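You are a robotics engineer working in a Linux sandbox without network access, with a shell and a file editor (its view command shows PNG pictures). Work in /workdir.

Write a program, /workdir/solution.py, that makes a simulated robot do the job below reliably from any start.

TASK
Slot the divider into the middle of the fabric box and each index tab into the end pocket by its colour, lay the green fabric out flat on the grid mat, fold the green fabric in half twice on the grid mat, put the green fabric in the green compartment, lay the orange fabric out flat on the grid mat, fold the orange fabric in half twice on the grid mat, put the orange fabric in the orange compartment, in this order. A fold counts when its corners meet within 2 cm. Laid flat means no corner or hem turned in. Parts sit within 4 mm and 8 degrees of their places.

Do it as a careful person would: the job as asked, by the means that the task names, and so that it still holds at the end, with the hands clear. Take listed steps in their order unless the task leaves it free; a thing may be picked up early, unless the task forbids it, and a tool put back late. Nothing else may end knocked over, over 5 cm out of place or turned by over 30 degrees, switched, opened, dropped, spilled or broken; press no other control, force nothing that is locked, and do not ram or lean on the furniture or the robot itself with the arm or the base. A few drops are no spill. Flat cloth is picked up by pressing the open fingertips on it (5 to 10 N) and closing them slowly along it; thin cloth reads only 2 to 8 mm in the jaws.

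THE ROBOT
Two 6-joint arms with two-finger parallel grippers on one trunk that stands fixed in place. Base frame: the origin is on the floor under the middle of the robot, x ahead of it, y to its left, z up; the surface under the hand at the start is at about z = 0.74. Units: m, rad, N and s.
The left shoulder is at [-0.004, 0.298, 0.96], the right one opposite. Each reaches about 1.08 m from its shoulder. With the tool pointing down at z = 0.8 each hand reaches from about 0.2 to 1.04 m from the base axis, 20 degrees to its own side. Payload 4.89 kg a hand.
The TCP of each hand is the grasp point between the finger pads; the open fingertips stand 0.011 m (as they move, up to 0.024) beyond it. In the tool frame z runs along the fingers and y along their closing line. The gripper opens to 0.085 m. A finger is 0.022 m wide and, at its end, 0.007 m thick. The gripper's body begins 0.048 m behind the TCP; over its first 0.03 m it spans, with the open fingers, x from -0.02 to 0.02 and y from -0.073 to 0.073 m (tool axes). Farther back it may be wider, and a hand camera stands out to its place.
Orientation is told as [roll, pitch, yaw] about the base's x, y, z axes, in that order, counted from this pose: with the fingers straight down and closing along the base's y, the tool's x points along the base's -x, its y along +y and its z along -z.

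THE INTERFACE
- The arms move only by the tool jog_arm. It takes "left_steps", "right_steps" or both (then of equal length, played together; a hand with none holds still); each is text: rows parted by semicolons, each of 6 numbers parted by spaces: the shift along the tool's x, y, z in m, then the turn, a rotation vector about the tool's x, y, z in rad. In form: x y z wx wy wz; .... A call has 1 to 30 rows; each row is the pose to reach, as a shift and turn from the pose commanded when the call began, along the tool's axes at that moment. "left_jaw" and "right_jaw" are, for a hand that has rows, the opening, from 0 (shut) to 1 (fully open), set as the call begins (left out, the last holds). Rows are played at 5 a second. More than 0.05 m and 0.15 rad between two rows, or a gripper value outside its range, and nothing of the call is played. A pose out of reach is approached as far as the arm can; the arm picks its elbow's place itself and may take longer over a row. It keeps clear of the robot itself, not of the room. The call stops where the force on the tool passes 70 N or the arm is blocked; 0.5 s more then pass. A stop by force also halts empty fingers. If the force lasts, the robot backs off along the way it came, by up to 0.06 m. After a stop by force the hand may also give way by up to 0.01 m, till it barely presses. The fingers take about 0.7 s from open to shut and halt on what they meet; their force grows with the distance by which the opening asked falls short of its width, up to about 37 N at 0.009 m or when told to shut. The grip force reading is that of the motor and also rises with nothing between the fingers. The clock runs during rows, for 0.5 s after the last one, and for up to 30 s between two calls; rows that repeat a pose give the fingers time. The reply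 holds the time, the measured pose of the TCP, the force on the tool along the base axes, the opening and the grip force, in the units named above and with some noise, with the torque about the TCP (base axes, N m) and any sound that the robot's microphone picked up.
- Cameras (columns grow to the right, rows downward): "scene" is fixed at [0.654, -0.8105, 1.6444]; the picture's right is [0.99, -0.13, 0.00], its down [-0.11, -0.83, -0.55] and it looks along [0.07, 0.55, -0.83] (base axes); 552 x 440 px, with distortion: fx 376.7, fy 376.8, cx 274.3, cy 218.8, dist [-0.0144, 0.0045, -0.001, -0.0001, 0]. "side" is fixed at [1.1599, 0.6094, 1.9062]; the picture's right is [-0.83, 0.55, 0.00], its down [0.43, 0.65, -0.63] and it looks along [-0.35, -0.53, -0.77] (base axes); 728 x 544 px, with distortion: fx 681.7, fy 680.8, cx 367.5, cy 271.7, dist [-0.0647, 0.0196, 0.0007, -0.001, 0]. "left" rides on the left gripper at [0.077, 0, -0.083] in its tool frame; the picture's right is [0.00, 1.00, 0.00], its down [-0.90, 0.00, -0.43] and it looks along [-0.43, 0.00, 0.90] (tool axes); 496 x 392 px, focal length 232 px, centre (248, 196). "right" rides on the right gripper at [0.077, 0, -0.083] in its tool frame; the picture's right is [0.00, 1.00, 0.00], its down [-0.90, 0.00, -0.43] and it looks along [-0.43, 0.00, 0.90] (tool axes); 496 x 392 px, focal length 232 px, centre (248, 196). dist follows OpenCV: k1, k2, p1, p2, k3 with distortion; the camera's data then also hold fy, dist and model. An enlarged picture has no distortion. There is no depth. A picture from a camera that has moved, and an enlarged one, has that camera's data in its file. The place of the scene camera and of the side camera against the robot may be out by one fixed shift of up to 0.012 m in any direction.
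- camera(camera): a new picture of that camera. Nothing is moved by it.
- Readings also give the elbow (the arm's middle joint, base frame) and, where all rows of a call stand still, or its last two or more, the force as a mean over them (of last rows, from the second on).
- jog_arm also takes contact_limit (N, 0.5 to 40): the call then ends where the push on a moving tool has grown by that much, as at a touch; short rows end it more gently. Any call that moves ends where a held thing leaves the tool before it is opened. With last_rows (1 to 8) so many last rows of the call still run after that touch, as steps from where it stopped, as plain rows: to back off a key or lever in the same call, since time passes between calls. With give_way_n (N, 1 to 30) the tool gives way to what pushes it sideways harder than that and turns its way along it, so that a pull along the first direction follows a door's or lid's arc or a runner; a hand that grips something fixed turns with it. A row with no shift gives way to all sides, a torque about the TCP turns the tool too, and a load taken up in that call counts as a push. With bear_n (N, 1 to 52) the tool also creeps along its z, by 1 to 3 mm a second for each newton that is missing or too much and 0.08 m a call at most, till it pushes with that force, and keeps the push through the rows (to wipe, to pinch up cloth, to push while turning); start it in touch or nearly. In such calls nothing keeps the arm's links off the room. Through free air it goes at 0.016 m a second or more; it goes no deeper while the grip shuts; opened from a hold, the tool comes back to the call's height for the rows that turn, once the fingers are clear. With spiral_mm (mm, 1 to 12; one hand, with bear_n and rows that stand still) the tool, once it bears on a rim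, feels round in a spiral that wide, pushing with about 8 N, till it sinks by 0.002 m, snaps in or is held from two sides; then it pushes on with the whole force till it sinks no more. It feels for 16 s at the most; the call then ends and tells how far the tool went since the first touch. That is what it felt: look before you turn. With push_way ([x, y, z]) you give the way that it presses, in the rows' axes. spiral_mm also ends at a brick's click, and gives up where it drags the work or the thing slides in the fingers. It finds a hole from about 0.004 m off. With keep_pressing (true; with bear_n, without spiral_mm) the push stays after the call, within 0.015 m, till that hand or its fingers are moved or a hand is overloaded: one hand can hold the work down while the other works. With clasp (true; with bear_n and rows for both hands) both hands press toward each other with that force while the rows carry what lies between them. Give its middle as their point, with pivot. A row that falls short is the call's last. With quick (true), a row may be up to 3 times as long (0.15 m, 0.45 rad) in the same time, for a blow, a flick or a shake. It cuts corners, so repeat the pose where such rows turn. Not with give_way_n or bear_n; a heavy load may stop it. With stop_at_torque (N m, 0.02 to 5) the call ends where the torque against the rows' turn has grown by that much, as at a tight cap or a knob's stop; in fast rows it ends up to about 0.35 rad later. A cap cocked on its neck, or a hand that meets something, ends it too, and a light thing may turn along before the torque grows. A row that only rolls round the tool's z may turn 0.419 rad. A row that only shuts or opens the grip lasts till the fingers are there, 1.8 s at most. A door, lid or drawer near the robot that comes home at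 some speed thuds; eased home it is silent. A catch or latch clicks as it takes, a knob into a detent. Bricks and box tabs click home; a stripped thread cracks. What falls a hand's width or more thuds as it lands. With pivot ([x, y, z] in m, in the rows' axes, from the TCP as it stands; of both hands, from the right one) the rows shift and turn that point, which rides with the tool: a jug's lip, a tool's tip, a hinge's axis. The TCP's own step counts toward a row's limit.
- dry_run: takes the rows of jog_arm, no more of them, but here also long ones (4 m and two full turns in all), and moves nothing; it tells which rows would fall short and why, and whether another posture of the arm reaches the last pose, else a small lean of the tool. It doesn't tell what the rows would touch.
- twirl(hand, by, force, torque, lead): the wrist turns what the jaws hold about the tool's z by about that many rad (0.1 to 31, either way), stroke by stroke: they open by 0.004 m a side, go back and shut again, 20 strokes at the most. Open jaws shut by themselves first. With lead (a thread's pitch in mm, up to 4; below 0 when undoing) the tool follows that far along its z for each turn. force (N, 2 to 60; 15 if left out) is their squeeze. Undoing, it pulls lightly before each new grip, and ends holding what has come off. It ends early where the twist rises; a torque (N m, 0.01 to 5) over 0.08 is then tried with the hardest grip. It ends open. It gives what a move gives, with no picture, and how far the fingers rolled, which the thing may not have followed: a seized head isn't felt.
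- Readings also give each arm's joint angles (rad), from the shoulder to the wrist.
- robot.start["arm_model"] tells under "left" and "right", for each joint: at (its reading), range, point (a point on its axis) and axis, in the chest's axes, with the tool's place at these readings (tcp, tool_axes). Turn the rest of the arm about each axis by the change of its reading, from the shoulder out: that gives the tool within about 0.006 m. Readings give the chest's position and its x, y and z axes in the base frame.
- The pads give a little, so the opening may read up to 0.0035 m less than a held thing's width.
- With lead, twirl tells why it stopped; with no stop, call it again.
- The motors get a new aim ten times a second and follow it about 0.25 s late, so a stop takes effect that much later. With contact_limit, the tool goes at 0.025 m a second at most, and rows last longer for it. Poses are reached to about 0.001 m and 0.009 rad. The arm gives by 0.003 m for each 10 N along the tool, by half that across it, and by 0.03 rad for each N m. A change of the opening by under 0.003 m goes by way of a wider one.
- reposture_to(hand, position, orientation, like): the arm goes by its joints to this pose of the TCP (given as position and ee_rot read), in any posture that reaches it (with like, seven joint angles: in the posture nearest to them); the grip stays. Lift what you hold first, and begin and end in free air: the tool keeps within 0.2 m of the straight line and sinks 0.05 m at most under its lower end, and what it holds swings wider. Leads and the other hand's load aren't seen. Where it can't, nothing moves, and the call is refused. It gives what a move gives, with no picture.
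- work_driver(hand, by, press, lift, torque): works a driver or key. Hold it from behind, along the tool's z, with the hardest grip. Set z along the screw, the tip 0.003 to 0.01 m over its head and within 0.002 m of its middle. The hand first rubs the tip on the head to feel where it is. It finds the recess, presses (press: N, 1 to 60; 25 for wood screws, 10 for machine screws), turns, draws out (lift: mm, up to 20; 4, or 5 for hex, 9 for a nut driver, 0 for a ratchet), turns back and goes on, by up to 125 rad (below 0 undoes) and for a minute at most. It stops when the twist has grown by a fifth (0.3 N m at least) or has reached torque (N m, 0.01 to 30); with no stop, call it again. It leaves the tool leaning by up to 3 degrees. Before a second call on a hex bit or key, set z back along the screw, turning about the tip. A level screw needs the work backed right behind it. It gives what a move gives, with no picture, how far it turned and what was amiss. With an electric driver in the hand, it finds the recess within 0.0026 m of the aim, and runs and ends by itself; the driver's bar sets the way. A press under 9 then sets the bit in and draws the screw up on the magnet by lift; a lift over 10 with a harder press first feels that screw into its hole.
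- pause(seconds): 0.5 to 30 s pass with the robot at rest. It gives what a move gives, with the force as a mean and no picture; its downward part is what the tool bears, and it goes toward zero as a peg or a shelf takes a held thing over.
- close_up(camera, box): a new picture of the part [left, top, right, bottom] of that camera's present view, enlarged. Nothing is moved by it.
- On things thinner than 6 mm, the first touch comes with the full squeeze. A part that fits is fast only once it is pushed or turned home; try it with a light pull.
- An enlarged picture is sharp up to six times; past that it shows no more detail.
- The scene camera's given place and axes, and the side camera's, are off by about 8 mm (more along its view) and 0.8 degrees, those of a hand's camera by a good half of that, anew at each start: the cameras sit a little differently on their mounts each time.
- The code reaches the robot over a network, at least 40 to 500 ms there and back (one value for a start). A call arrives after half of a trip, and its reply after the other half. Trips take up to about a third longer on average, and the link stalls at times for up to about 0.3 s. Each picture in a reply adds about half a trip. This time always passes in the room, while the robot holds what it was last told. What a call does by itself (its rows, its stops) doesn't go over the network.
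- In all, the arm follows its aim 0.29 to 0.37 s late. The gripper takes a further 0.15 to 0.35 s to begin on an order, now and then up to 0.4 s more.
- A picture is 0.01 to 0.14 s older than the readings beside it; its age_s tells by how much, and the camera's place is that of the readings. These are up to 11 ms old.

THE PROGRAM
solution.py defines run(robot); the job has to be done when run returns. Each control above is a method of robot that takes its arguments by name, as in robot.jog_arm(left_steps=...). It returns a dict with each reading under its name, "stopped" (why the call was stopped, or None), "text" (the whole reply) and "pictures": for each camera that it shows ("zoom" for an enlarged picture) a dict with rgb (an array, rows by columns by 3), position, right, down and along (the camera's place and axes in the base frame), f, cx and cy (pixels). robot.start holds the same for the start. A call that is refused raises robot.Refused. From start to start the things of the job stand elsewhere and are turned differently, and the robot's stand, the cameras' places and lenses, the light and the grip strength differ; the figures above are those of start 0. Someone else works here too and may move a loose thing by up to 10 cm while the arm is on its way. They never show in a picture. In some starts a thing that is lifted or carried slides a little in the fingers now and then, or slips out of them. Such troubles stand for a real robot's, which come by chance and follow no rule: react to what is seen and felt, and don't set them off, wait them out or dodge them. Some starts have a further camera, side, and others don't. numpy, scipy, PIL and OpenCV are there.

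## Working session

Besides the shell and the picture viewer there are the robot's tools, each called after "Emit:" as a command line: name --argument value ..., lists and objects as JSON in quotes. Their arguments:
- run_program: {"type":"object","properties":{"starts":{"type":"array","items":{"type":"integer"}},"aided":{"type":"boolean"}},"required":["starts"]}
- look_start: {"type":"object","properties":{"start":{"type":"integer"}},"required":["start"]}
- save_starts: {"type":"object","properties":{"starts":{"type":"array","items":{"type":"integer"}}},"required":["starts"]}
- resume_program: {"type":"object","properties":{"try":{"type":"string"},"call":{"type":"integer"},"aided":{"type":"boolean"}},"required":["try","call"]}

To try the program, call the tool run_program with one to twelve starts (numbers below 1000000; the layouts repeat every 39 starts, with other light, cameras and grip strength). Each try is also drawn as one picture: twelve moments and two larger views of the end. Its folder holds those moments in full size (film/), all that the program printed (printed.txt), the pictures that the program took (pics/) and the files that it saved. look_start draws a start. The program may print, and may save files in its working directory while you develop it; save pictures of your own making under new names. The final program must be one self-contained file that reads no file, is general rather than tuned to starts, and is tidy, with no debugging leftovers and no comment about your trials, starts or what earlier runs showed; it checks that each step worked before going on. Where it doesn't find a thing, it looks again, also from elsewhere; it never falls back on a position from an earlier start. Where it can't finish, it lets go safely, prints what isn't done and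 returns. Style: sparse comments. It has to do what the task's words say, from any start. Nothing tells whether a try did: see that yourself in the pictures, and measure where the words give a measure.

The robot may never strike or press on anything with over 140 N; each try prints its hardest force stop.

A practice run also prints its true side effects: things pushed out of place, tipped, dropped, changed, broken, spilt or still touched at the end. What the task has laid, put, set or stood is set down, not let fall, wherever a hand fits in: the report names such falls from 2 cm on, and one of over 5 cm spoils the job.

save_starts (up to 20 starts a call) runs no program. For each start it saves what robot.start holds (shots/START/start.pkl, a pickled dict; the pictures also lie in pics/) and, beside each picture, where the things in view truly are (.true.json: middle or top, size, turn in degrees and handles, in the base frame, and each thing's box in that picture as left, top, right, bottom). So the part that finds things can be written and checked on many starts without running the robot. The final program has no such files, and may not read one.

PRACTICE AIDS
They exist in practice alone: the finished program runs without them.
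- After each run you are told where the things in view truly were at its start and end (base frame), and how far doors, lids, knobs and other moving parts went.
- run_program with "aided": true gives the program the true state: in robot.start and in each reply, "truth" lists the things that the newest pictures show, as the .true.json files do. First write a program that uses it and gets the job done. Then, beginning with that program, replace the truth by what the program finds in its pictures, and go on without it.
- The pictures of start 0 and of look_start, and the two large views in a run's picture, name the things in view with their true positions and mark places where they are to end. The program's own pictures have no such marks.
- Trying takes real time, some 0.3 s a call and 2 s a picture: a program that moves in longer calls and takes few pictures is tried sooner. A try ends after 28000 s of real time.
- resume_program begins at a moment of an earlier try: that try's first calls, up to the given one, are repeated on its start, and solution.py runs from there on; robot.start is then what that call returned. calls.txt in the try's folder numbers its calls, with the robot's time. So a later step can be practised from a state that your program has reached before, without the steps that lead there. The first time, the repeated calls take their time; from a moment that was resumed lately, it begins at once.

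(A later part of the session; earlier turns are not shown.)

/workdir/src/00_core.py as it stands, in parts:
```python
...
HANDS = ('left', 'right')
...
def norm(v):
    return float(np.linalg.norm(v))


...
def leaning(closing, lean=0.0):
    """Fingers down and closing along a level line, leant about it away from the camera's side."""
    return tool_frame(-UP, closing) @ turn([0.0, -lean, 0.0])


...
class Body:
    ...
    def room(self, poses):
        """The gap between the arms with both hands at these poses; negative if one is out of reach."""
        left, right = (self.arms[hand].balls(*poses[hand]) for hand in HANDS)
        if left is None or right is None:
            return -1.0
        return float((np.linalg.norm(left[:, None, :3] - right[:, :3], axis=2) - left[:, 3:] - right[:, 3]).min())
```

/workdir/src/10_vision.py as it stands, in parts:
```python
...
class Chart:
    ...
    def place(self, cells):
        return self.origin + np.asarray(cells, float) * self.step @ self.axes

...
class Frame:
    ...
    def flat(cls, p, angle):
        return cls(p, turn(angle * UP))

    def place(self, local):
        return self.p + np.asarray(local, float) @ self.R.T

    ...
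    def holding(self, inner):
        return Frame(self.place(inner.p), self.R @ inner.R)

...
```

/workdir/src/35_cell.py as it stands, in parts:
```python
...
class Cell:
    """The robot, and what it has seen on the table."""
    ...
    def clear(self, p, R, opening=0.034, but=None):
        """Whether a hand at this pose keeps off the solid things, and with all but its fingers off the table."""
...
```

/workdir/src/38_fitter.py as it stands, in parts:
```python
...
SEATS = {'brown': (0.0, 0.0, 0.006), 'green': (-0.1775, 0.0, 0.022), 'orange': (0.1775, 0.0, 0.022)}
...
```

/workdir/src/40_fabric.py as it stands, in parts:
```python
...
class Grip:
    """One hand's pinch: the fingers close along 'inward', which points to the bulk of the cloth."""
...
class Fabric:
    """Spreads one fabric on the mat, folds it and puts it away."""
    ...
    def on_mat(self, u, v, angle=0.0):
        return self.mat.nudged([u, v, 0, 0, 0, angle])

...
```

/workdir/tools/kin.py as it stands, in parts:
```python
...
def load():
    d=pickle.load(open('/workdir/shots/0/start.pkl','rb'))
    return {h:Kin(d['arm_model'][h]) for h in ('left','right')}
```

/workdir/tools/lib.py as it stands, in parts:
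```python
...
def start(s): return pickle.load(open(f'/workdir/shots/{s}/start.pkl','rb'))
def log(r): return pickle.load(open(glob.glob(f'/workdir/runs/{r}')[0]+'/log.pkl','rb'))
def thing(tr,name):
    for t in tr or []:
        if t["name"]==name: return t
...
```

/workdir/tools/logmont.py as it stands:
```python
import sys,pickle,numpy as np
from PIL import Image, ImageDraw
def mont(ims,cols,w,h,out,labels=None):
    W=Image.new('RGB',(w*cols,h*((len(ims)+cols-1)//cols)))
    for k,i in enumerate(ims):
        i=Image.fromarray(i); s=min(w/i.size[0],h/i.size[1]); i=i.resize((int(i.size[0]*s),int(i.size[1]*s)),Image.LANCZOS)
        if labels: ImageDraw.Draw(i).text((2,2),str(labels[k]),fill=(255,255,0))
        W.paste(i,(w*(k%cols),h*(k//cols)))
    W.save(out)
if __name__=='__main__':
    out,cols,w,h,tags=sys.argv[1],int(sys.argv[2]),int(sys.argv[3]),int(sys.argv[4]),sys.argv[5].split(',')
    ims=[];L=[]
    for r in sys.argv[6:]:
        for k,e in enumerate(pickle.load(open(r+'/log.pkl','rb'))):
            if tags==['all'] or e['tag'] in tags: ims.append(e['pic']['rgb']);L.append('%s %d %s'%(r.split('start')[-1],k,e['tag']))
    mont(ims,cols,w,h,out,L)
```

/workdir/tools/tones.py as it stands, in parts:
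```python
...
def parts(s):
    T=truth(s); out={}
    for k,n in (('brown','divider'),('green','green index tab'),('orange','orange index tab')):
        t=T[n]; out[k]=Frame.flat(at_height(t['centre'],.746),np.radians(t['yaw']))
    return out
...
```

View /workdir/view/a.png

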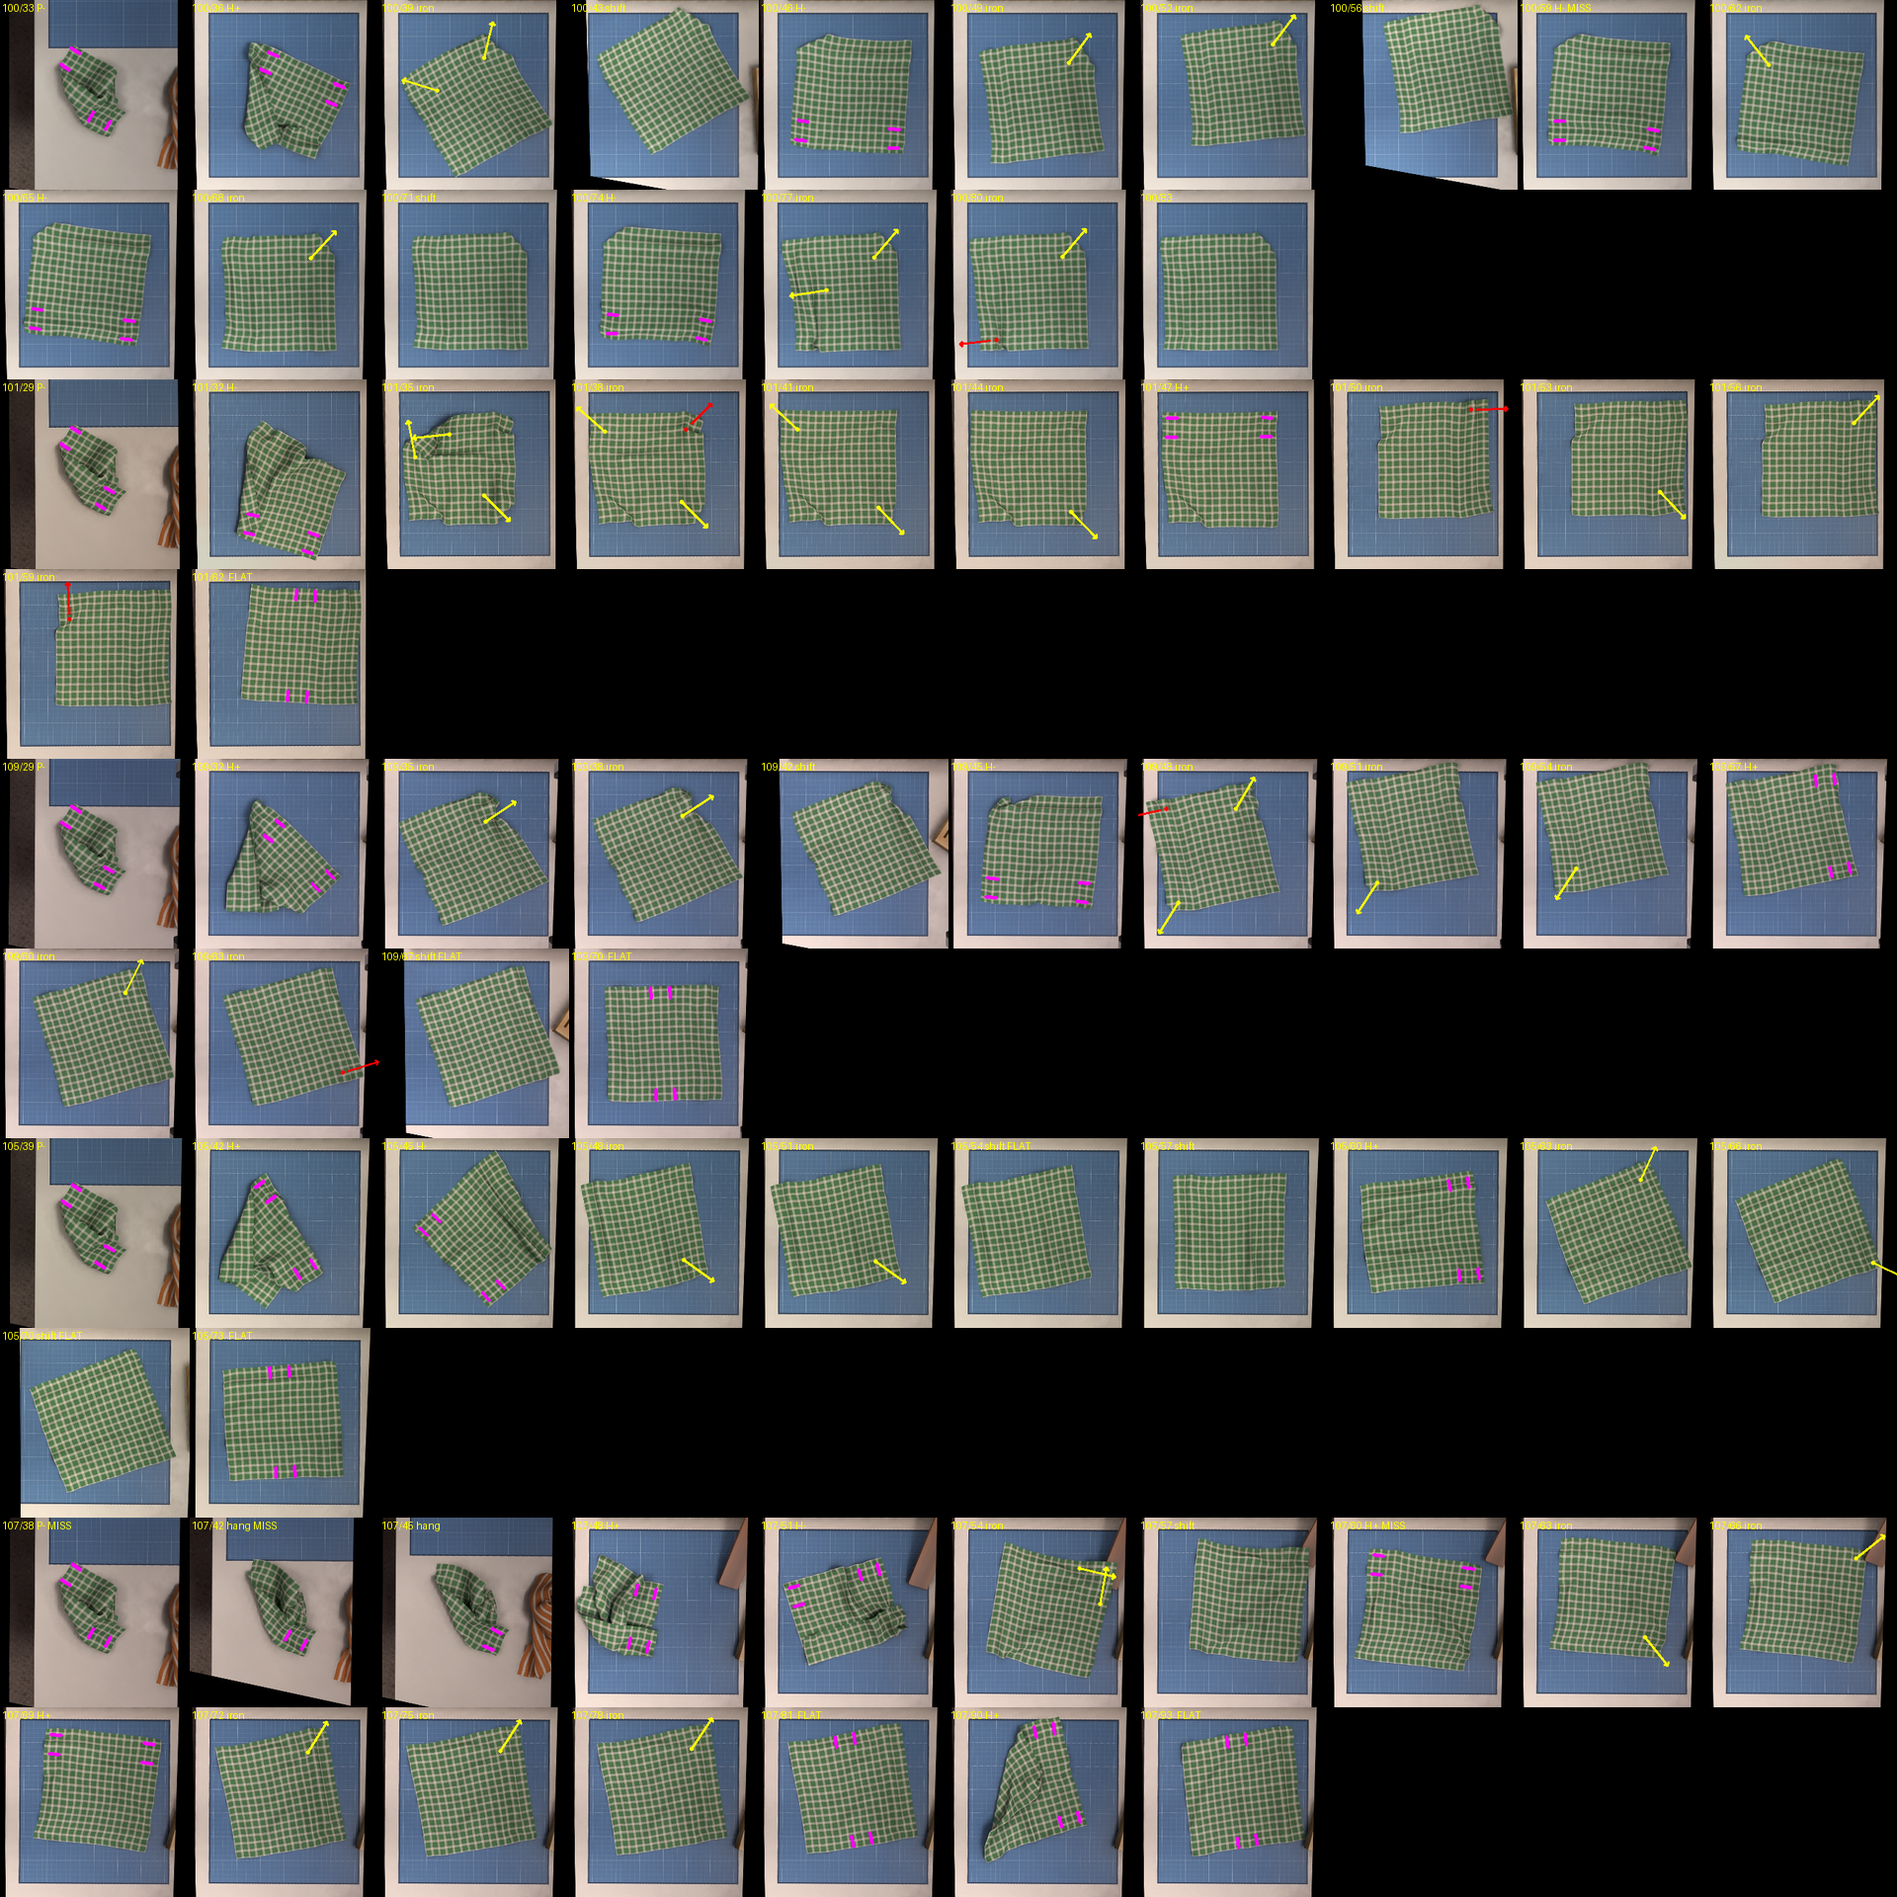

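```bash
cd /workdir/tools && python3 seq3.py 024 192 ../view/a.png orange 101 102 104 105 106 110; grep -h -E 'cloth 0.05[5-9]' ../runs/024_start1{05,07,09}/notes.txt | cut -c1-120
```

```text
[199 384 #51] cloth 0.0560 [17. -2.  8.  9.] [241. 227. 238. 235. 328. 337.  10.] 
[215 410 #54] cloth 0.0566 [14.  1.  6.  9.] [239. 231. 242. 237. 335. 336.   8.] 
[231 436 #57] cloth 0.0570 [11.  0.  6.  8.] [239. 233. 242. 237. 336. 337.   8.] FLAT
[242 451 #60] cloth 0.0566 [17.  1.  6.  9.] [240. 229. 241. 239. 333. 338.  11.] 
[253 470 #63] cloth 0.0563 [19.  1.  6.  9.] [227. 241. 239. 239. 335. 334.   9.] 
[277 522 #66] cloth 0.0581 [12.  3.  5.  8.] [232. 242. 244. 233. 340. 332.   9.] 
[293 547 #69] cloth 0.0584 [11.  1.  4.  7.] [232. 240. 244. 240. 339. 337.   8.] 
[311 576 #73] cloth 0.0586 [12.  1.  4.  8.] [233. 243. 244. 239. 342. 336.   9.] FLAT
[322 591 #76] cloth 0.0584 [11. -1.  3.  7.] [233. 242. 244. 239. 340. 338.   9.] FLAT
[460 867 #101] cloth 0.0561 [17.  1. 28.  9.] [238. 190. 244. 206. 290. 333.  19.] 
[497 932 #104] cloth 0.0580 [ 6. -0. 21.  6.] [230. 214. 232. 238. 305. 340.  15.] 
[523 976 #107] cloth 0.0582 [ 9.  0. 21.  7.] [230. 211. 234. 238. 305. 340.  15.] 
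[225 469 #57] cloth 0.0561 [19. -1. 10. 24.] [236. 225. 242. 234. 337. 324.  27.] 
[252 516 #60] cloth 0.0556 [17. -3. 11. 31.] [235. 230. 231. 223. 334. 313.  37.] 
[263 535 #63] cloth 0.0550 [19. -2. 10. 10.] [235. 233. 226. 238. 327. 332.  11.] 
[279 571 #66] cloth 0.0566 [16. -1. 11.  8.] [236. 235. 230. 243. 329. 338.  10.] 
[295 598 #69] cloth 0.0572 [11. -1. 10.  9.] [233. 241. 239. 243. 337. 339.  10.] 
[311 623 #72] cloth 0.0573 [14.  1. 10.  8.] [234. 238. 241. 244. 336. 341.  10.] 
[334 680 #75] cloth 0.0573 [14.  4.  7.  7.] [239. 235. 242. 238. 339. 336.   9.] 
[350 705 #78] cloth 0.0579 [13.  3.  7.  6.] [239. 236. 243. 242. 340. 339.   7.] 
[366 730 #81] cloth 0.0579 [12.  2.  7.  6.] [239. 236. 244. 242. 340. 340.   7.] 
[382 755 #84] cloth 0.0579 [12.  2.  6.  6.] [239. 237. 244. 242. 340. 340.   7.] FLAT
[462 917 #96] cloth 0.0579 [7. 0. 5. 8.] [234. 242. 241. 229. 324. 344.  13.] FLAT
[229 481 #51] cloth 0.0553 [20. -4.  7. 10.] [236. 229. 234. 222. 342. 309.  13.] 
[263 556 #54] cloth 0.0561 [14. -3.  7.  7.] [235. 228. 234. 238. 342. 319.  11.] 
[279 586 #57] cloth 0.0564 [15. -4.  7.  8.] [234. 241. 234. 238. 342. 328.  10.] 
[295 616 #60] cloth 0.0570 [18. -2.  7.  8.] [241. 244. 234. 235. 342. 333.  10.] 
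[319 674 #63] cloth 0.0578 [12.  0.  5.  8.] [240. 241. 237. 234. 345. 329.   9.] 
[335 704 #66] cloth 0.0578 [10. -2.  4.  8.] [241. 240. 238. 238. 345. 333.   9.] 
[350 731 #70] cloth 0.0580 [11. -1.  5.  9.] [240. 243. 240. 238. 344. 335.  10.] FLAT
[361 751 #73] cloth 0.0580 [12. -1.  5.  8.] [240. 240. 238. 239. 344. 332.   9.] FLAT
```

View /workdir/view/a.png

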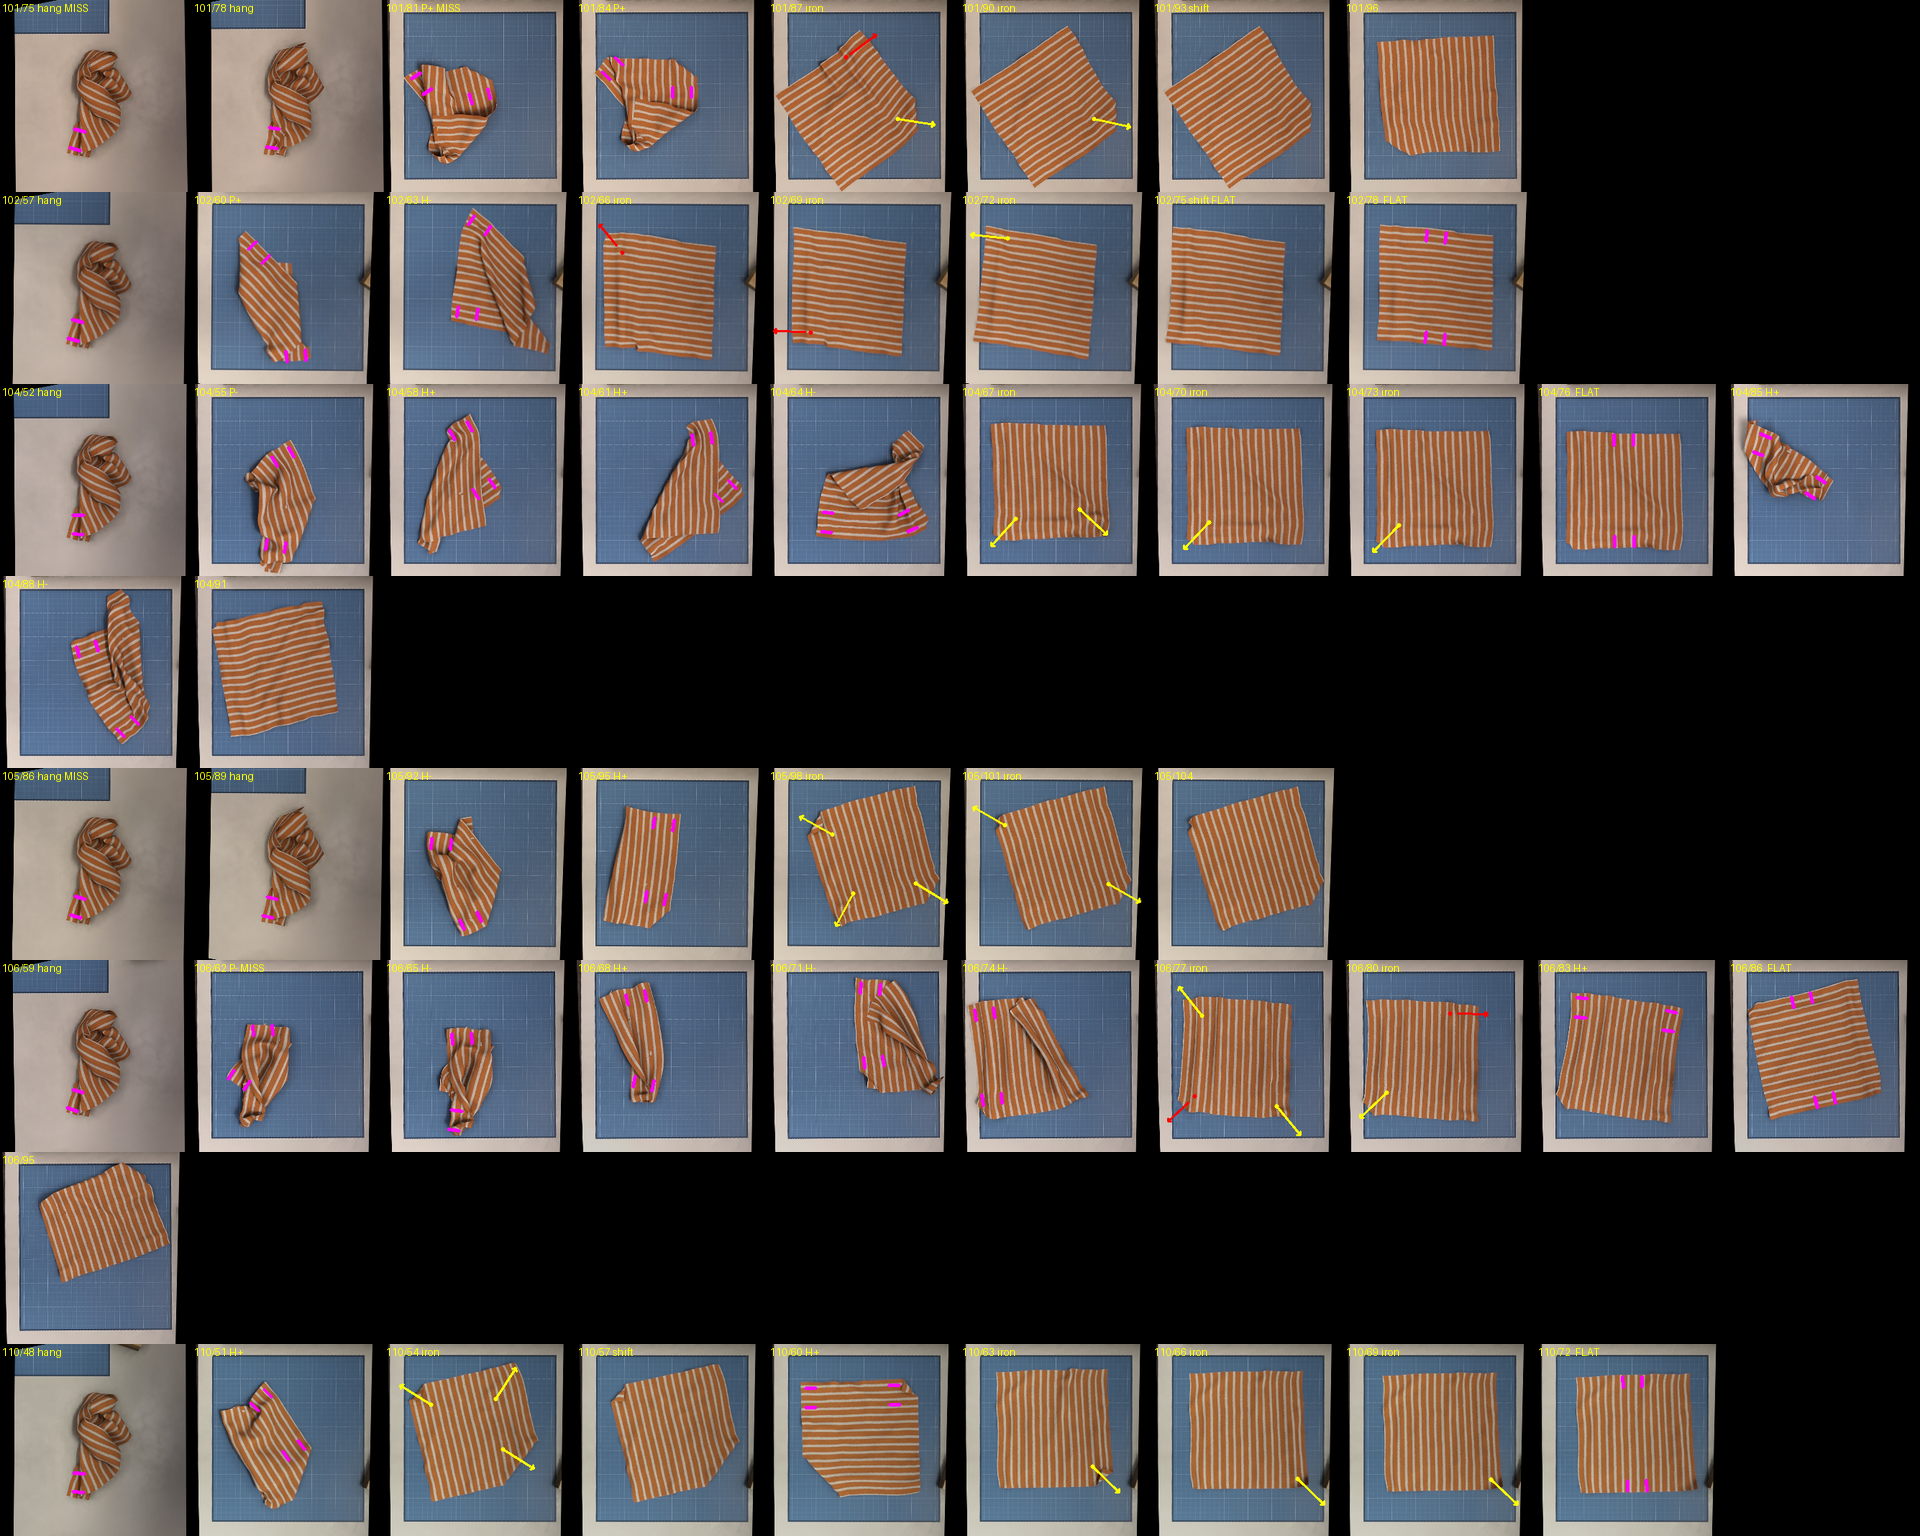

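```bash
cd /workdir/tools && cat > t_two.py <<'E'
from lib import *
note=mark=lambda *a,**k:None
class R_:
    def __init__(s,n): s.start=start(n)
def mk(n):
    cell=Cell(R_(n)); F=Frame; cell.mat=F.flat([.725,-.226,.74],np.radians(-9)); cell.box=F.flat([.805,.055,.74],np.radians(-9)); cell.brink=.19
    for k in SEATS: cell.parts[k]=cell.box.holding(F.flat(SEATS[k],np.pi/2))
    return cell
if __name__=='__main__':
  cell=mk(0); f=Fabric(cell,'green'); b=cell.body
  print(b.arms['left'].hand_length, b.arms['left'].points)
  for half in (.047,.04):
    for ang in np.radians([-90,-75,-60,-45,-30,0,30,45,60,75,90]):
        E=f.on_mat(-.02,0,ang); out=[]
        for tilt in (0,.1,.2,.3,.38,.5):
            best=-1
            for sides in itertools.product((1,-1),repeat=2):
                P={h:E.place([0,v,0]) for h,v in zip(HANDS,(half,-half))}; poses={}
                for sd,h in zip(sides,HANDS):
                    away=-np.sign((P[h]-E.p)@leaning(sd*E.R[:,0])[:,0]); poses[h]=Grip(b.arms[h],P[h],E.R[:,0],sd,tilt*away).start()
                if None not in poses.values() and all(cell.clear(*p) for p in poses.values()): best=max(best,b.room(poses))
            out.append(best)
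        print(half,round(np.degrees(ang)),(np.array(out)*1000).round())
E
python3 t_two.py; cd ..; cat runs/024_start1*/notes.txt runs/01[89]_start*/notes.txt | grep -A1 ' pair ' | grep -v '^--' | paste - - | sed -E 's/.* (t0\.[0-9]).*closed (.*)/\1 \2/' | awk '{n[$1]+=2; m[$1]+=($2<0.6)+($3<0.6)} END{for(k in n) print k,n[k],m[k]}' | grep '^t0'
```

```text
0.24209999999999998 [[ 0.0599  0.42    0.96  ]
 [-0.0037  0.2975  0.96  ]
 [ 0.1829  0.3483  1.3605]
 [ 0.53    0.168   1.3357]
 [ 0.4715  0.0553  1.3357]
 [ 0.5603  0.0092  1.2357]]
0.047 -90 [  -97.   -84. -1000. -1000. -1000. -1000.]
0.047 -75 [  -99. -1000. -1000. -1000. -1000. -1000.]
0.047 -60 [  -99. -1000. -1000. -1000. -1000. -1000.]
0.047 -45 [-1000 -1000 -1000 -1000 -1000 -1000]
0.047 -30 [-1000 -1000 -1000 -1000 -1000 -1000]
0.047 0 [-38. -27. -14.   7.  25.  52.]
0.047 30 [-38. -27. -14.   7.  25.  52.]
0.047 45 [-41. -27. -14.   7.  25.  52.]
0.047 60 [-58. -33. -14.   7.  25.  52.]
0.047 75 [-76. -56. -18.   7.  25.  52.]
0.047 90 [-99. -75. -32.   8.  25.  52.]
0.04 -90 [  -97.   -93. -1000. -1000. -1000. -1000.]
0.04 -75 [  -93.   -86. -1000. -1000. -1000. -1000.]
0.04 -60 [ -103. -1000. -1000. -1000. -1000. -1000.]
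0.04 -45 [-1000 -1000 -1000 -1000 -1000 -1000]
0.04 -30 [-1000 -1000 -1000 -1000 -1000 -1000]
0.04 0 [-44. -41. -28.  -7.  11.  38.]
0.04 30 [-44. -41. -28.  -7.  11.  38.]
0.04 45 [-51. -41. -28.  -7.  11.  38.]
0.04 60 [-66. -41. -28.  -7.  11.  38.]
0.04 75 [-83. -65. -30.  -7.  11.  38.]
0.04 90 [-99. -86. -45.  -6.  11.  38.]
t0.0 88 1
t0.2 98 1
t0.4 94 5
```

```bash
cd /workdir/tools && python3 - <<'E'
from lib import *
for s in (102,103,105,108,111):
    lg=log(f'024_start{s}'); last=None
    for k,e in enumerate(lg):
        t=thing(e['truth'],'fabric box')
        if t and (last is None or norm(np.array(t['centre'])-last)>.0025):
            print(s,k,e['tag'],e['name'],'%.0f'%e['read']['time'],t['centre'],t['yaw']); last=np.array(t['centre'])
E
cd ..; sed -n '1,/RIGID/p' runs/024_start102/notes.txt | cut -c1-200; sed -n '1,/RIGID/p' runs/024_start105/notes.txt | cut -c1-200 | tail -n +12 | head -40
```

```text
102 0 find_mat None 10 [0.805, 0.055, 0.765] -99.0
102 41 survey None 354 [0.806, 0.063, 0.765] -98.0
102 63 survey None 554 [0.805, 0.076, 0.765] -101.0
103 0 find_mat None 10 [0.805, 0.055, 0.765] -99.0
103 42 survey None 373 [0.807, 0.06, 0.765] -98.0
103 93 survey None 900 [0.805, 0.071, 0.765] -101.0
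105 0 find_mat None 10 [0.805, 0.055, 0.765] -99.0
105 45 survey None 323 [0.804, 0.066, 0.765] -100.0
108 0 find_mat None 10 [0.805, 0.055, 0.765] -99.0
108 41 survey None 348 [0.804, 0.063, 0.765] -98.0
108 83 survey None 822 [0.804, 0.067, 0.765] -98.0
108 86 survey None 875 [0.804, 0.07, 0.765] -99.0
111 0 find_mat None 10 [0.805, 0.055, 0.765] -99.0
111 53 survey None 563 [0.807, 0.06, 0.765] -100.0
[5 8 #0] table 0.7396
[14 21 #5] mat [ 0.7249 -0.2248  0.7396] -9.448195680969539 [-0.0037 -0.0057  0.0053  0.0007  0.0034  0.0091] 0.19018741426269575 {'right': array([1.1944, 1.1   , 1.0145]), 'left': array([1.3234, 1.20
[18 29 #7] box [0.807  0.0565 0.7401] -9.2 0.85
[22 39 #9] inspect brown [np.float64(0.87), np.float64(0.43), np.float64(0.16), np.float64(0.09)] (array([ 0.9761, -0.2096,  0.776 ]), np.float64(47.1), array([0., 0., 1.]))
[22 39 #9] inspect green [np.float64(0.97), np.float64(0.23), np.float64(0.29), np.float64(0.18)] (array([ 0.9091, -0.2168,  0.7708]), np.float64(47.6), array([0., 0., 1.]))
[22 39 #9] inspect orange [np.float64(0.88), np.float64(0.3), np.float64(0.26), np.float64(0.09)] (array([ 0.978 , -0.1425,  0.771 ]), np.float64(47.4), array([-0.,  0.,  1.]))
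[24 47 #10] last look brown [-0.2  0.1 -0. ] 0.68
[30 56 #10] gripped 0.0061 [-0.6  0.2  0.1] 10.0
[35 63 #11] register right [-1.6 -0.7 -1.4] 0.85
[36 63 #12] register left [ 3.2 -2.7  4.3] 0.86
[36 63 #12] gauge [-0.3 -1.3  2.2] [-0.9  0.3 -0.4] [ 2.8 -0.6 71.9] 0.79
[40 69 #12] lower [ 0.8 -0.8 41. ] [0.  0.6 0.7] stopped in row 7 (right hand): the force on the tool changed by as much as was asked; the commanded pose now lies on the row's line, as far along as th
[41 73 #12] lower [0.6 0.  0.8] [-0.3 -0.1 -0.2] None
[44 77 #13] register right [-0.2 -0.2 -0.2] 0.89
[45 77 #14] register left [ 3.6 -2.6  4.3] 0.83
[45 77 #14] gauge [-0.4 -0.3 -0.3] [-0.5  0.   0.2] [ 0.5 -0.2  6. ] 0.85
[47 81 #15] last look green [0.9 0.7 0.1] 1.00
[53 89 #15] gripped 0.0499 [ 0.1  0.8 -0.7] 0.0
[58 99 #16] register right [ 0.7 -0.2  0.6] 0.61
[59 99 #17] register left [ 0.7 -4.4  3.3] 0.62
[59 99 #17] gauge [ 1.5 -0.8  3.2] [0.6 2.  0.1] [-176.8    0.9   71.9] 0.88
[63 106 #17] lower [0.8 1.4 0.1] [-0.6 -0.3  1. ] None
[66 110 #18] register right [-0.1 -0.5  0.6] 0.55
[67 110 #19] register left [ 0.9 -3.9  2.6] 0.76
[67 110 #19] gauge [ 0.4 -0.4 -0.3] [0.5 0.5 0.5] [-177.     0.9   21.7] 0.90
[69 118 #20] last look orange [1.4 0.9 0.6] 0.90
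[75 126 #20] gripped 0.0498 [-0.3  0.2  0.4] 40.0
[80 133 #21] register right [-2.   3.1 -2. ] 0.85
[81 133 #22] register left [ 3.2 -4.3  2.7] 0.47
[81 133 #22] gauge [-1.2  1.2  0.4] [1.3 0.9 0.3] [182.   -2.3  73.3] 0.87
[85 139 #22] lower [-0.4  0.8 19.2] [-0.2 -1.3  1.9] stopped in row 9 (right hand): the force on the tool changed by as much as was asked; the commanded pose now lies on the row's line, as far along a
[86 142 #22] lower [-1.7 -0.1 -0.1] [ 0.  -0.5  0.4] None
[89 145 #23] register right [-2.   0.7  0.2] 0.81
[90 145 #24] register left [ 3.4 -4.5  2. ] 0.54
[90 145 #24] gauge [-1.1 -2.7 -0.3] [-1.2  1.   1.1] [176.8   1.1  21.2] 0.79
[90 145 #24] RIGID DONE
[40 78 #12] lower [0.2 0.3 0.3] [-0.3  0.1 -0.2] None
[43 82 #13] register right [-0.1 -0.7  0.4] 0.89
[44 82 #14] register left [ 2.5 -6.  -2.4] 0.86
[44 82 #14] gauge [-1.  -0.4 -0. ] [-0.9  0.7 -0.1] [ 0.5 -0.4  5.5] 0.85
[46 88 #15] last look green [ 0.6  0.4 -0.1] 1.00
[52 97 #15] gripped 0.05 [ 0.  -0.5 -1.2] 0.0
[56 108 #15] OFF right 0.0029 0.004 stopped in row 17 (right hand): the held thing left the tool; the commanded pose is now the measured one
[56 108 #15] TROUBLE the green index tab is not in the fingers
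[62 119 #17] box [0.8069 0.057  0.7388] -9.2 0.79
[66 126 #19] inspect green [0.0, 0.0, np.float64(0.2), np.float64(0.19), 0.0] (array([0.6341, 0.0128, 0.797 ]), np.float64(67.7), array([ 0., -0.,  1.]))
[70 133 #21] inspect green [0.0, 0.0, 0.0, 0.0] (array([0.6692, 0.1069, 0.7716]), np.float64(56.2), array([0., 0., 1.]))
[74 139 #23] inspect green [np.float64(0.22), np.float64(0.17), 0.0, 0.0, 0.0] (array([0.6606, 0.0533, 0.7957]), np.float64(-3.8), array([ 0., -0.,  1.]))
[82 154 #27] inspect green [np.float64(0.36), np.float64(0.3), np.float64(0.36), np.float64(0.53)] (array([ 0.5721, -0.4262,  0.7671]), np.float64(141.5), array([-0.04, -0.09,  0.99]))
[88 166 #30] FAILED green a place is out of sight
[90 170 #31] last look orange [0.4 0.7 0. ] 0.93
[96 179 #31] gripped 0.0499 [ 0.4  0.1 -0.3] 40.0
[101 188 #32] register right [-2.5  1.   0.2] 0.90
[102 188 #33] register left [-1.9 -6.3 -1.2] 0.85
[102 188 #33] gauge [0.3 0.4 0.2] [0.1 0.2 0.9] [182.7   0.9  67.5] 0.98
[106 195 #33] lower [ 0.6  0.3 19.4] [ 1.2 -1.8  0.4] stopped in row 10 (right hand): the force on the tool changed by as much as was asked; the commanded pose now lies on the row's line, as far along
[107 197 #33] lower [-1.9  1.  17.5] [-0.6  0.2 -0.8] stopped in row 6 (right hand): the force on the tool changed by as much as was asked; the commanded pose now lies on the row's line, as far along 
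[109 198 #34] register right [-1.   0.9 -0.1] 0.88
[110 198 #35] register left [-2.3 -6.3 -1. ] 0.85
[110 198 #35] gauge [-0.4  1.8  0. ] [ 2.6 -0.   0.1] [179.   -0.4  58. ] 0.98
[114 205 #35] lower [-0.7  0.1 18.2] [0.3 0.  0.7] stopped in row 11 (right hand): the force on the tool changed by as much as was asked; the commanded pose now lies on the row's line, as far along as
[115 208 #35] lower [-1.   0.8  0.2] [-0.1 -0.2  0.6] None
[118 212 #36] register right [-0.8  0.2  0.2] 0.94
[119 212 #37] register left [-2.3 -6.5 -0.9] 0.92
[119 212 #37] gauge [-0.9 -0.3 -0.4] [0.2 0.2 0.3] [178.    0.5  21.5] 0.81
[119 212 #37] RIGID DONE
```

```bash
cd /workdir && cat body_drop23.py; sed -n '1,/RIGID/p' runs/024_start107/notes.txt | cut -c1-220 | sed -n '7,22p';  sed -n '1,/RIGID/p' runs/024_start100/notes.txt | cut -c1-220 | sed -n '7,18p'; cd tools; cat fits.py; cat > drops.py <<'E'
from lib import *
NM={'brown':'divider','green':'green index tab','orange':'orange index tab'}
def cases():
    out=[]
    for d in sorted(glob.glob('/workdir/runs/023_start*'),key=lambda d:int(d.split('start')[1])):
        lg=pickle.load(open(d+'/log.pkl','rb')); es=[e for e in lg if e['tag']=='dropped']
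        for i in range(0,len(es)-2,3): out.append((d.split('start')[1],es[i:i+3]))
    return out
if __name__=='__main__':
    ims=[];L=[]
    for n,(s,es) in enumerate(cases()):
        e=es[0]; t=thing(e['truth'],NM[e['name']]) or thing(es[-1]['truth'],NM[e['name']]); print(n,s,e['name'],t and (t['centre'],t['yaw'],t['tilt']))
        ims.append(es[0]['view']['rgb']); L.append('%d %s'%(n,e['name']))
    mont(ims,8,240,200,'../view/a.png',L)
E
python3 drops.py
```

```text
RNG=np.random.default_rng(START)
def drop(f,name):
    b=f.body; f.locate(name)
    start,way=next((s,w) for s,w in f.ways_to_take('right',name,HOLDS[name]) if f.seat_for('right',name,w.frame,s))
    grip=f.take('right',name,start,way); f.racked.discard(name); p,R=b.pose('right'); s=RNG.uniform()
    b.move('right',p+0.022*UP,R,0.06)
    if s<0.35: b.move('right',*b.in_reach('right',p+RNG.uniform(0.03,0.08)*UP,R))
    else:
        b.move('right',*b.in_reach('right',p+0.08*UP,R)); p,R=b.pose('right')
        seat=f.seat_for('right',name,grip,start); q,Q=raised(seat.holding(grip).pose,RIM-SEATS[name][2]+0.045)
        t=min(RNG.uniform(0.7,1.15),1); b.move('right',*b.in_reach('right',p+t*(q-p),R@turn(t*rotvec(R.T@Q))))
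        if t==1: b.move('right',*b.in_reach('right',q-0.027*UP,Q))
    b.stay(['right'],5,way.width+0.006); f.held=None
    p,R=b.pose('right'); b.move('right',*b.in_reach('right',p+0.05*UP,R))
    f.cell.overview(); t=thing(TRUTH[0],NAMES[name]); note('DROPPED',name,s,t)
    near=at_height(t['middle'] if t and 'middle' in t else t['centre'] if t else p,0.765)+RNG.normal(0,0.01,3)*[1,1,0]
    for swing,tilt in ((0.6,0.75),(-0.6,0.75),(0.0,0.3)):
        f.cell.view_of(near,swing,tilt,0.3,size=0.13); LOG[-1].update(tag='dropped',name=name,near=near,box=f.cell.box.pose,parts={k:v.pose for k,v in f.cell.parts.items() if k!=name},racks={k:v.pose for k,v in f.cell.racks.items()})
    f.cell.parts.pop(name)

def run(robot):
    try:
        cell = Cell(robot)
        cell.find_mat()
        f = Fitter(cell)
        cell.find_box()
        for name in ('brown', 'green', 'orange'):
            note('=== slot', name)
            try:
                if name=='brown' and START%3==0: f.slot(name)
                else: drop(f,name)
            except Exception: note(traceback.format_exc())
        note('DONE')
    except Exception:
        note(traceback.format_exc())
    savelog()
[24 50 #10] last look brown [-0.5 -0.   0. ] 0.94
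[30 59 #10] gripped 0.0061 [ 0.4 -0.9  0.9] 0.0
[34 68 #10] OFF right 0.0531 0.037 stopped in row 13 (right hand): the held thing left the tool; the commanded pose is now the measured one
[34 68 #10] TROUBLE the divider is not in the fingers
[40 78 #12] box [0.8062 0.0561 0.7392] -9.2 0.82
[44 85 #14] inspect brown [np.float64(0.43), np.float64(0.12), np.float64(0.05), np.float64(0.33), np.float64(0.33)] (array([ 0.9443, -0.057 ,  0.772 ]), np.float64(171.2), array([ 0., -0.,  1.]))
[48 98 #16] inspect brown [np.float64(0.14), np.float64(0.16), np.float64(0.14), np.float64(0.2)] (array([ 0.8038, -0.5378,  0.775 ]), np.float64(96.7), array([-0., -0.,  1.]))
[60 128 #22] inspect brown [np.float64(0.2), np.float64(0.29), np.float64(0.1), np.float64(0.2)] (array([ 0.886 , -0.22  ,  0.8044]), np.float64(66.8), array([ 0., -0.,  1.]))
[68 148 #26] inspect brown [np.float64(0.18), np.float64(0.15), np.float64(0.13), np.float64(0.16)] (array([ 0.7848, -0.5647,  0.7787]), np.float64(47.2), array([-0., -0.,  1.]))
[68 148 #26] FAILED brown the divider was not found
[70 158 #27] last look green [ 1.2  0.6 -0.1] 1.00
[76 168 #27] gripped 0.0504 [ 0.1  0.5 -0.3] 0.0
[81 178 #28] register right [-0.8 -0.8 -0. ] 0.78
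[82 178 #29] register left [-3.7 -1.1 -1.3] 0.66
[82 178 #29] gauge [-0.2 -0.4  2.1] [ 0.6  2.2 -0.4] [-177.4   -2.9   73.1] 0.90
[86 185 #29] lower [ 1.   1.3 19.8] [0. 0. 1.] stopped in row 9 (right hand): the force on the tool changed by as much as was asked; the commanded pose now lies on the row's line, as far along as the tool go
[24 61 #10] last look brown [-0.5  0.5 -0. ] 0.59
[30 73 #10] gripped 0.0058 [ 1.1 -0.4 -0.3] 5.0
[31 74 #10] TROUBLE the divider is not in the fingers
[37 86 #12] box [0.8028 0.0551 0.7383] -8.9 0.84
[41 96 #14] inspect brown [np.float64(0.6), np.float64(0.15), np.float64(0.31), np.float64(0.11)] (array([ 0.964 , -0.295 ,  0.7745]), np.float64(85.9), array([ 0.03, -0.18,  0.98]))
[43 104 #15] last look brown [-0.3  1.7  0.3] 0.48
[49 116 #15] gripped 0.006 [-2.1  0.3  3.7] 10.0
[54 126 #16] register right [ 0.9 -1.3  1. ] 0.67
[55 126 #17] register left [-0.1 -0.5  3.9] 0.86
[55 126 #17] gauge [-4.5  3.4 -3.3] [-0.2  1.9  0.1] [-4.5 -2.7 65. ] 0.89
[59 139 #17] lower [ 0.5 -0.3  0.2] [-0.2 -0.3 -0.2] None
[62 143 #18] register right [-0.  -0.4  0.6] 0.85
# usage: fits.py run_dir out idx[:fit]... ; draws guess (red) and result (cyan) of the logged fits
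from lib import *
import warnings; warnings.simplefilter('ignore')
def shp(n):
    if isinstance(n,str): return BOX if n=='box' else PARTS[n]
    s=Shape([('wood',tuple(b[0]),tuple(b[1]),0) for b in n],1.0); return s
def wire(v,shape,F,others,im,col,k):
    idx=borders(v,shape,F,others)[0]; px=v.project(F.place(shape.points[idx]))
    for x,y in (px+.5)*k-.5: cv2.circle(im,(int(round(x)),int(round(y))),1,col,-1)
def views_of(lg,f):
    vs=[]
    for i,p,R in f['views']:
        v=asview(lg[i]); v.p,v.R=p,R; vs.append(v)
    return vs
def show(lg,f,k=1.6):
    out=[]; others=[(shp(n),Frame(*po)) for n,po in f['others']]
    for v in views_of(lg,f):
        im=cv2.resize(v.rgb,None,fx=k,fy=k,interpolation=cv2.INTER_CUBIC); im=np.clip(im*(200/np.percentile(im,95)),0,255).astype(np.uint8)
        wire(v,shp(f['shape']),Frame(*f['guess']),others,im,(255,0,0),k); wire(v,shp(f['shape']),Frame(*f['got']),others,im,(0,255,255),k)
        cv2.putText(im,'%.2f'%f['share'],(10,30),0,0.8,(255,255,0),2); out.append(im)
    return out
def save(ims,out,cols=2):
    h=max(i.shape[0] for i in ims); w=max(i.shape[1] for i in ims); rows=-(-len(ims)//cols); M=np.zeros((rows*h,cols*w,3),np.uint8)
    for n,i in enumerate(ims): M[n//cols*h:n//cols*h+i.shape[0],n%cols*w:n%cols*w+i.shape[1]]=i
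    cv2.imwrite(out,M[...,::-1])
if __name__=='__main__':
    lg=log(sys.argv[1]); ims=[]
    for a in sys.argv[3:]:
        i,_,j=a.partition(':'); ims+=show(lg,lg[int(i)]['fits'][int(j or -1)])
    save(ims,sys.argv[2])
0 0 green ([0.675, 0.027, 0.774], -100.0, 0)
1 0 orange ([0.979, 0.027, 0.797], -99.0, 57)
2 1 brown ([0.806, 0.062, 0.801], -99.0, 17)
3 1 green ([0.686, 0.076, 0.748], -96.0, 90)
4 1 orange ([0.929, 0.089, 0.748], 167.0, 90)
5 2 brown ([1.035, -0.248, 0.755], -125.0, 112)
6 2 green ([0.678, 0.053, 0.748], -131.0, 90)
7 2 orange ([0.982, -0.018, 0.768], -106.0, 0)
8 3 green ([0.916, -0.196, 0.742], -137.0, 90)
9 4 brown ([0.847, 0.04, 0.772], -96.0, 91)
10 4 green ([0.473, 0.101, 0.002], -99.0, 90)
11 4 orange ([0.98, 0.031, 0.797], -100.0, 47)
12 5 brown ([0.805, 0.055, 0.779], -99.0, 0)
13 5 green ([0.668, 0.085, 0.771], 72.0, 90)
14 6 green ([0.664, 0.054, 0.748], 168.0, 90)
15 6 orange ([1.0, -0.274, 0.754], -109.0, 113)
16 7 brown ([0.805, 0.056, 0.8], -98.0, 16)
17 7 green ([0.718, -0.284, 0.742], -100.0, 90)
18 7 orange ([0.864, -0.281, 0.742], 10.0, 90)
19 9 green ([0.678, 0.025, 0.774], -101.0, 0)
20 9 orange ([0.916, 0.042, 0.748], -70.0, 90)
21 10 brown ([0.847, 0.03, 0.803], -99.0, 19)
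22 10 green ([0.921, -0.256, 0.774], -102.0, 0)
23 11 brown ([0.983, -0.236, 0.779], -124.0, 0)
24 11 green ([0.711, 0.03, 0.771], -104.0, 90)
25 11 orange ([1.016, -0.065, 0.742], -2.0, 90)
26 14 brown ([0.834, 0.046, 0.801], -103.0, 17)
27 14 green ([0.673, 0.108, 0.748], 175.0, 90)
```

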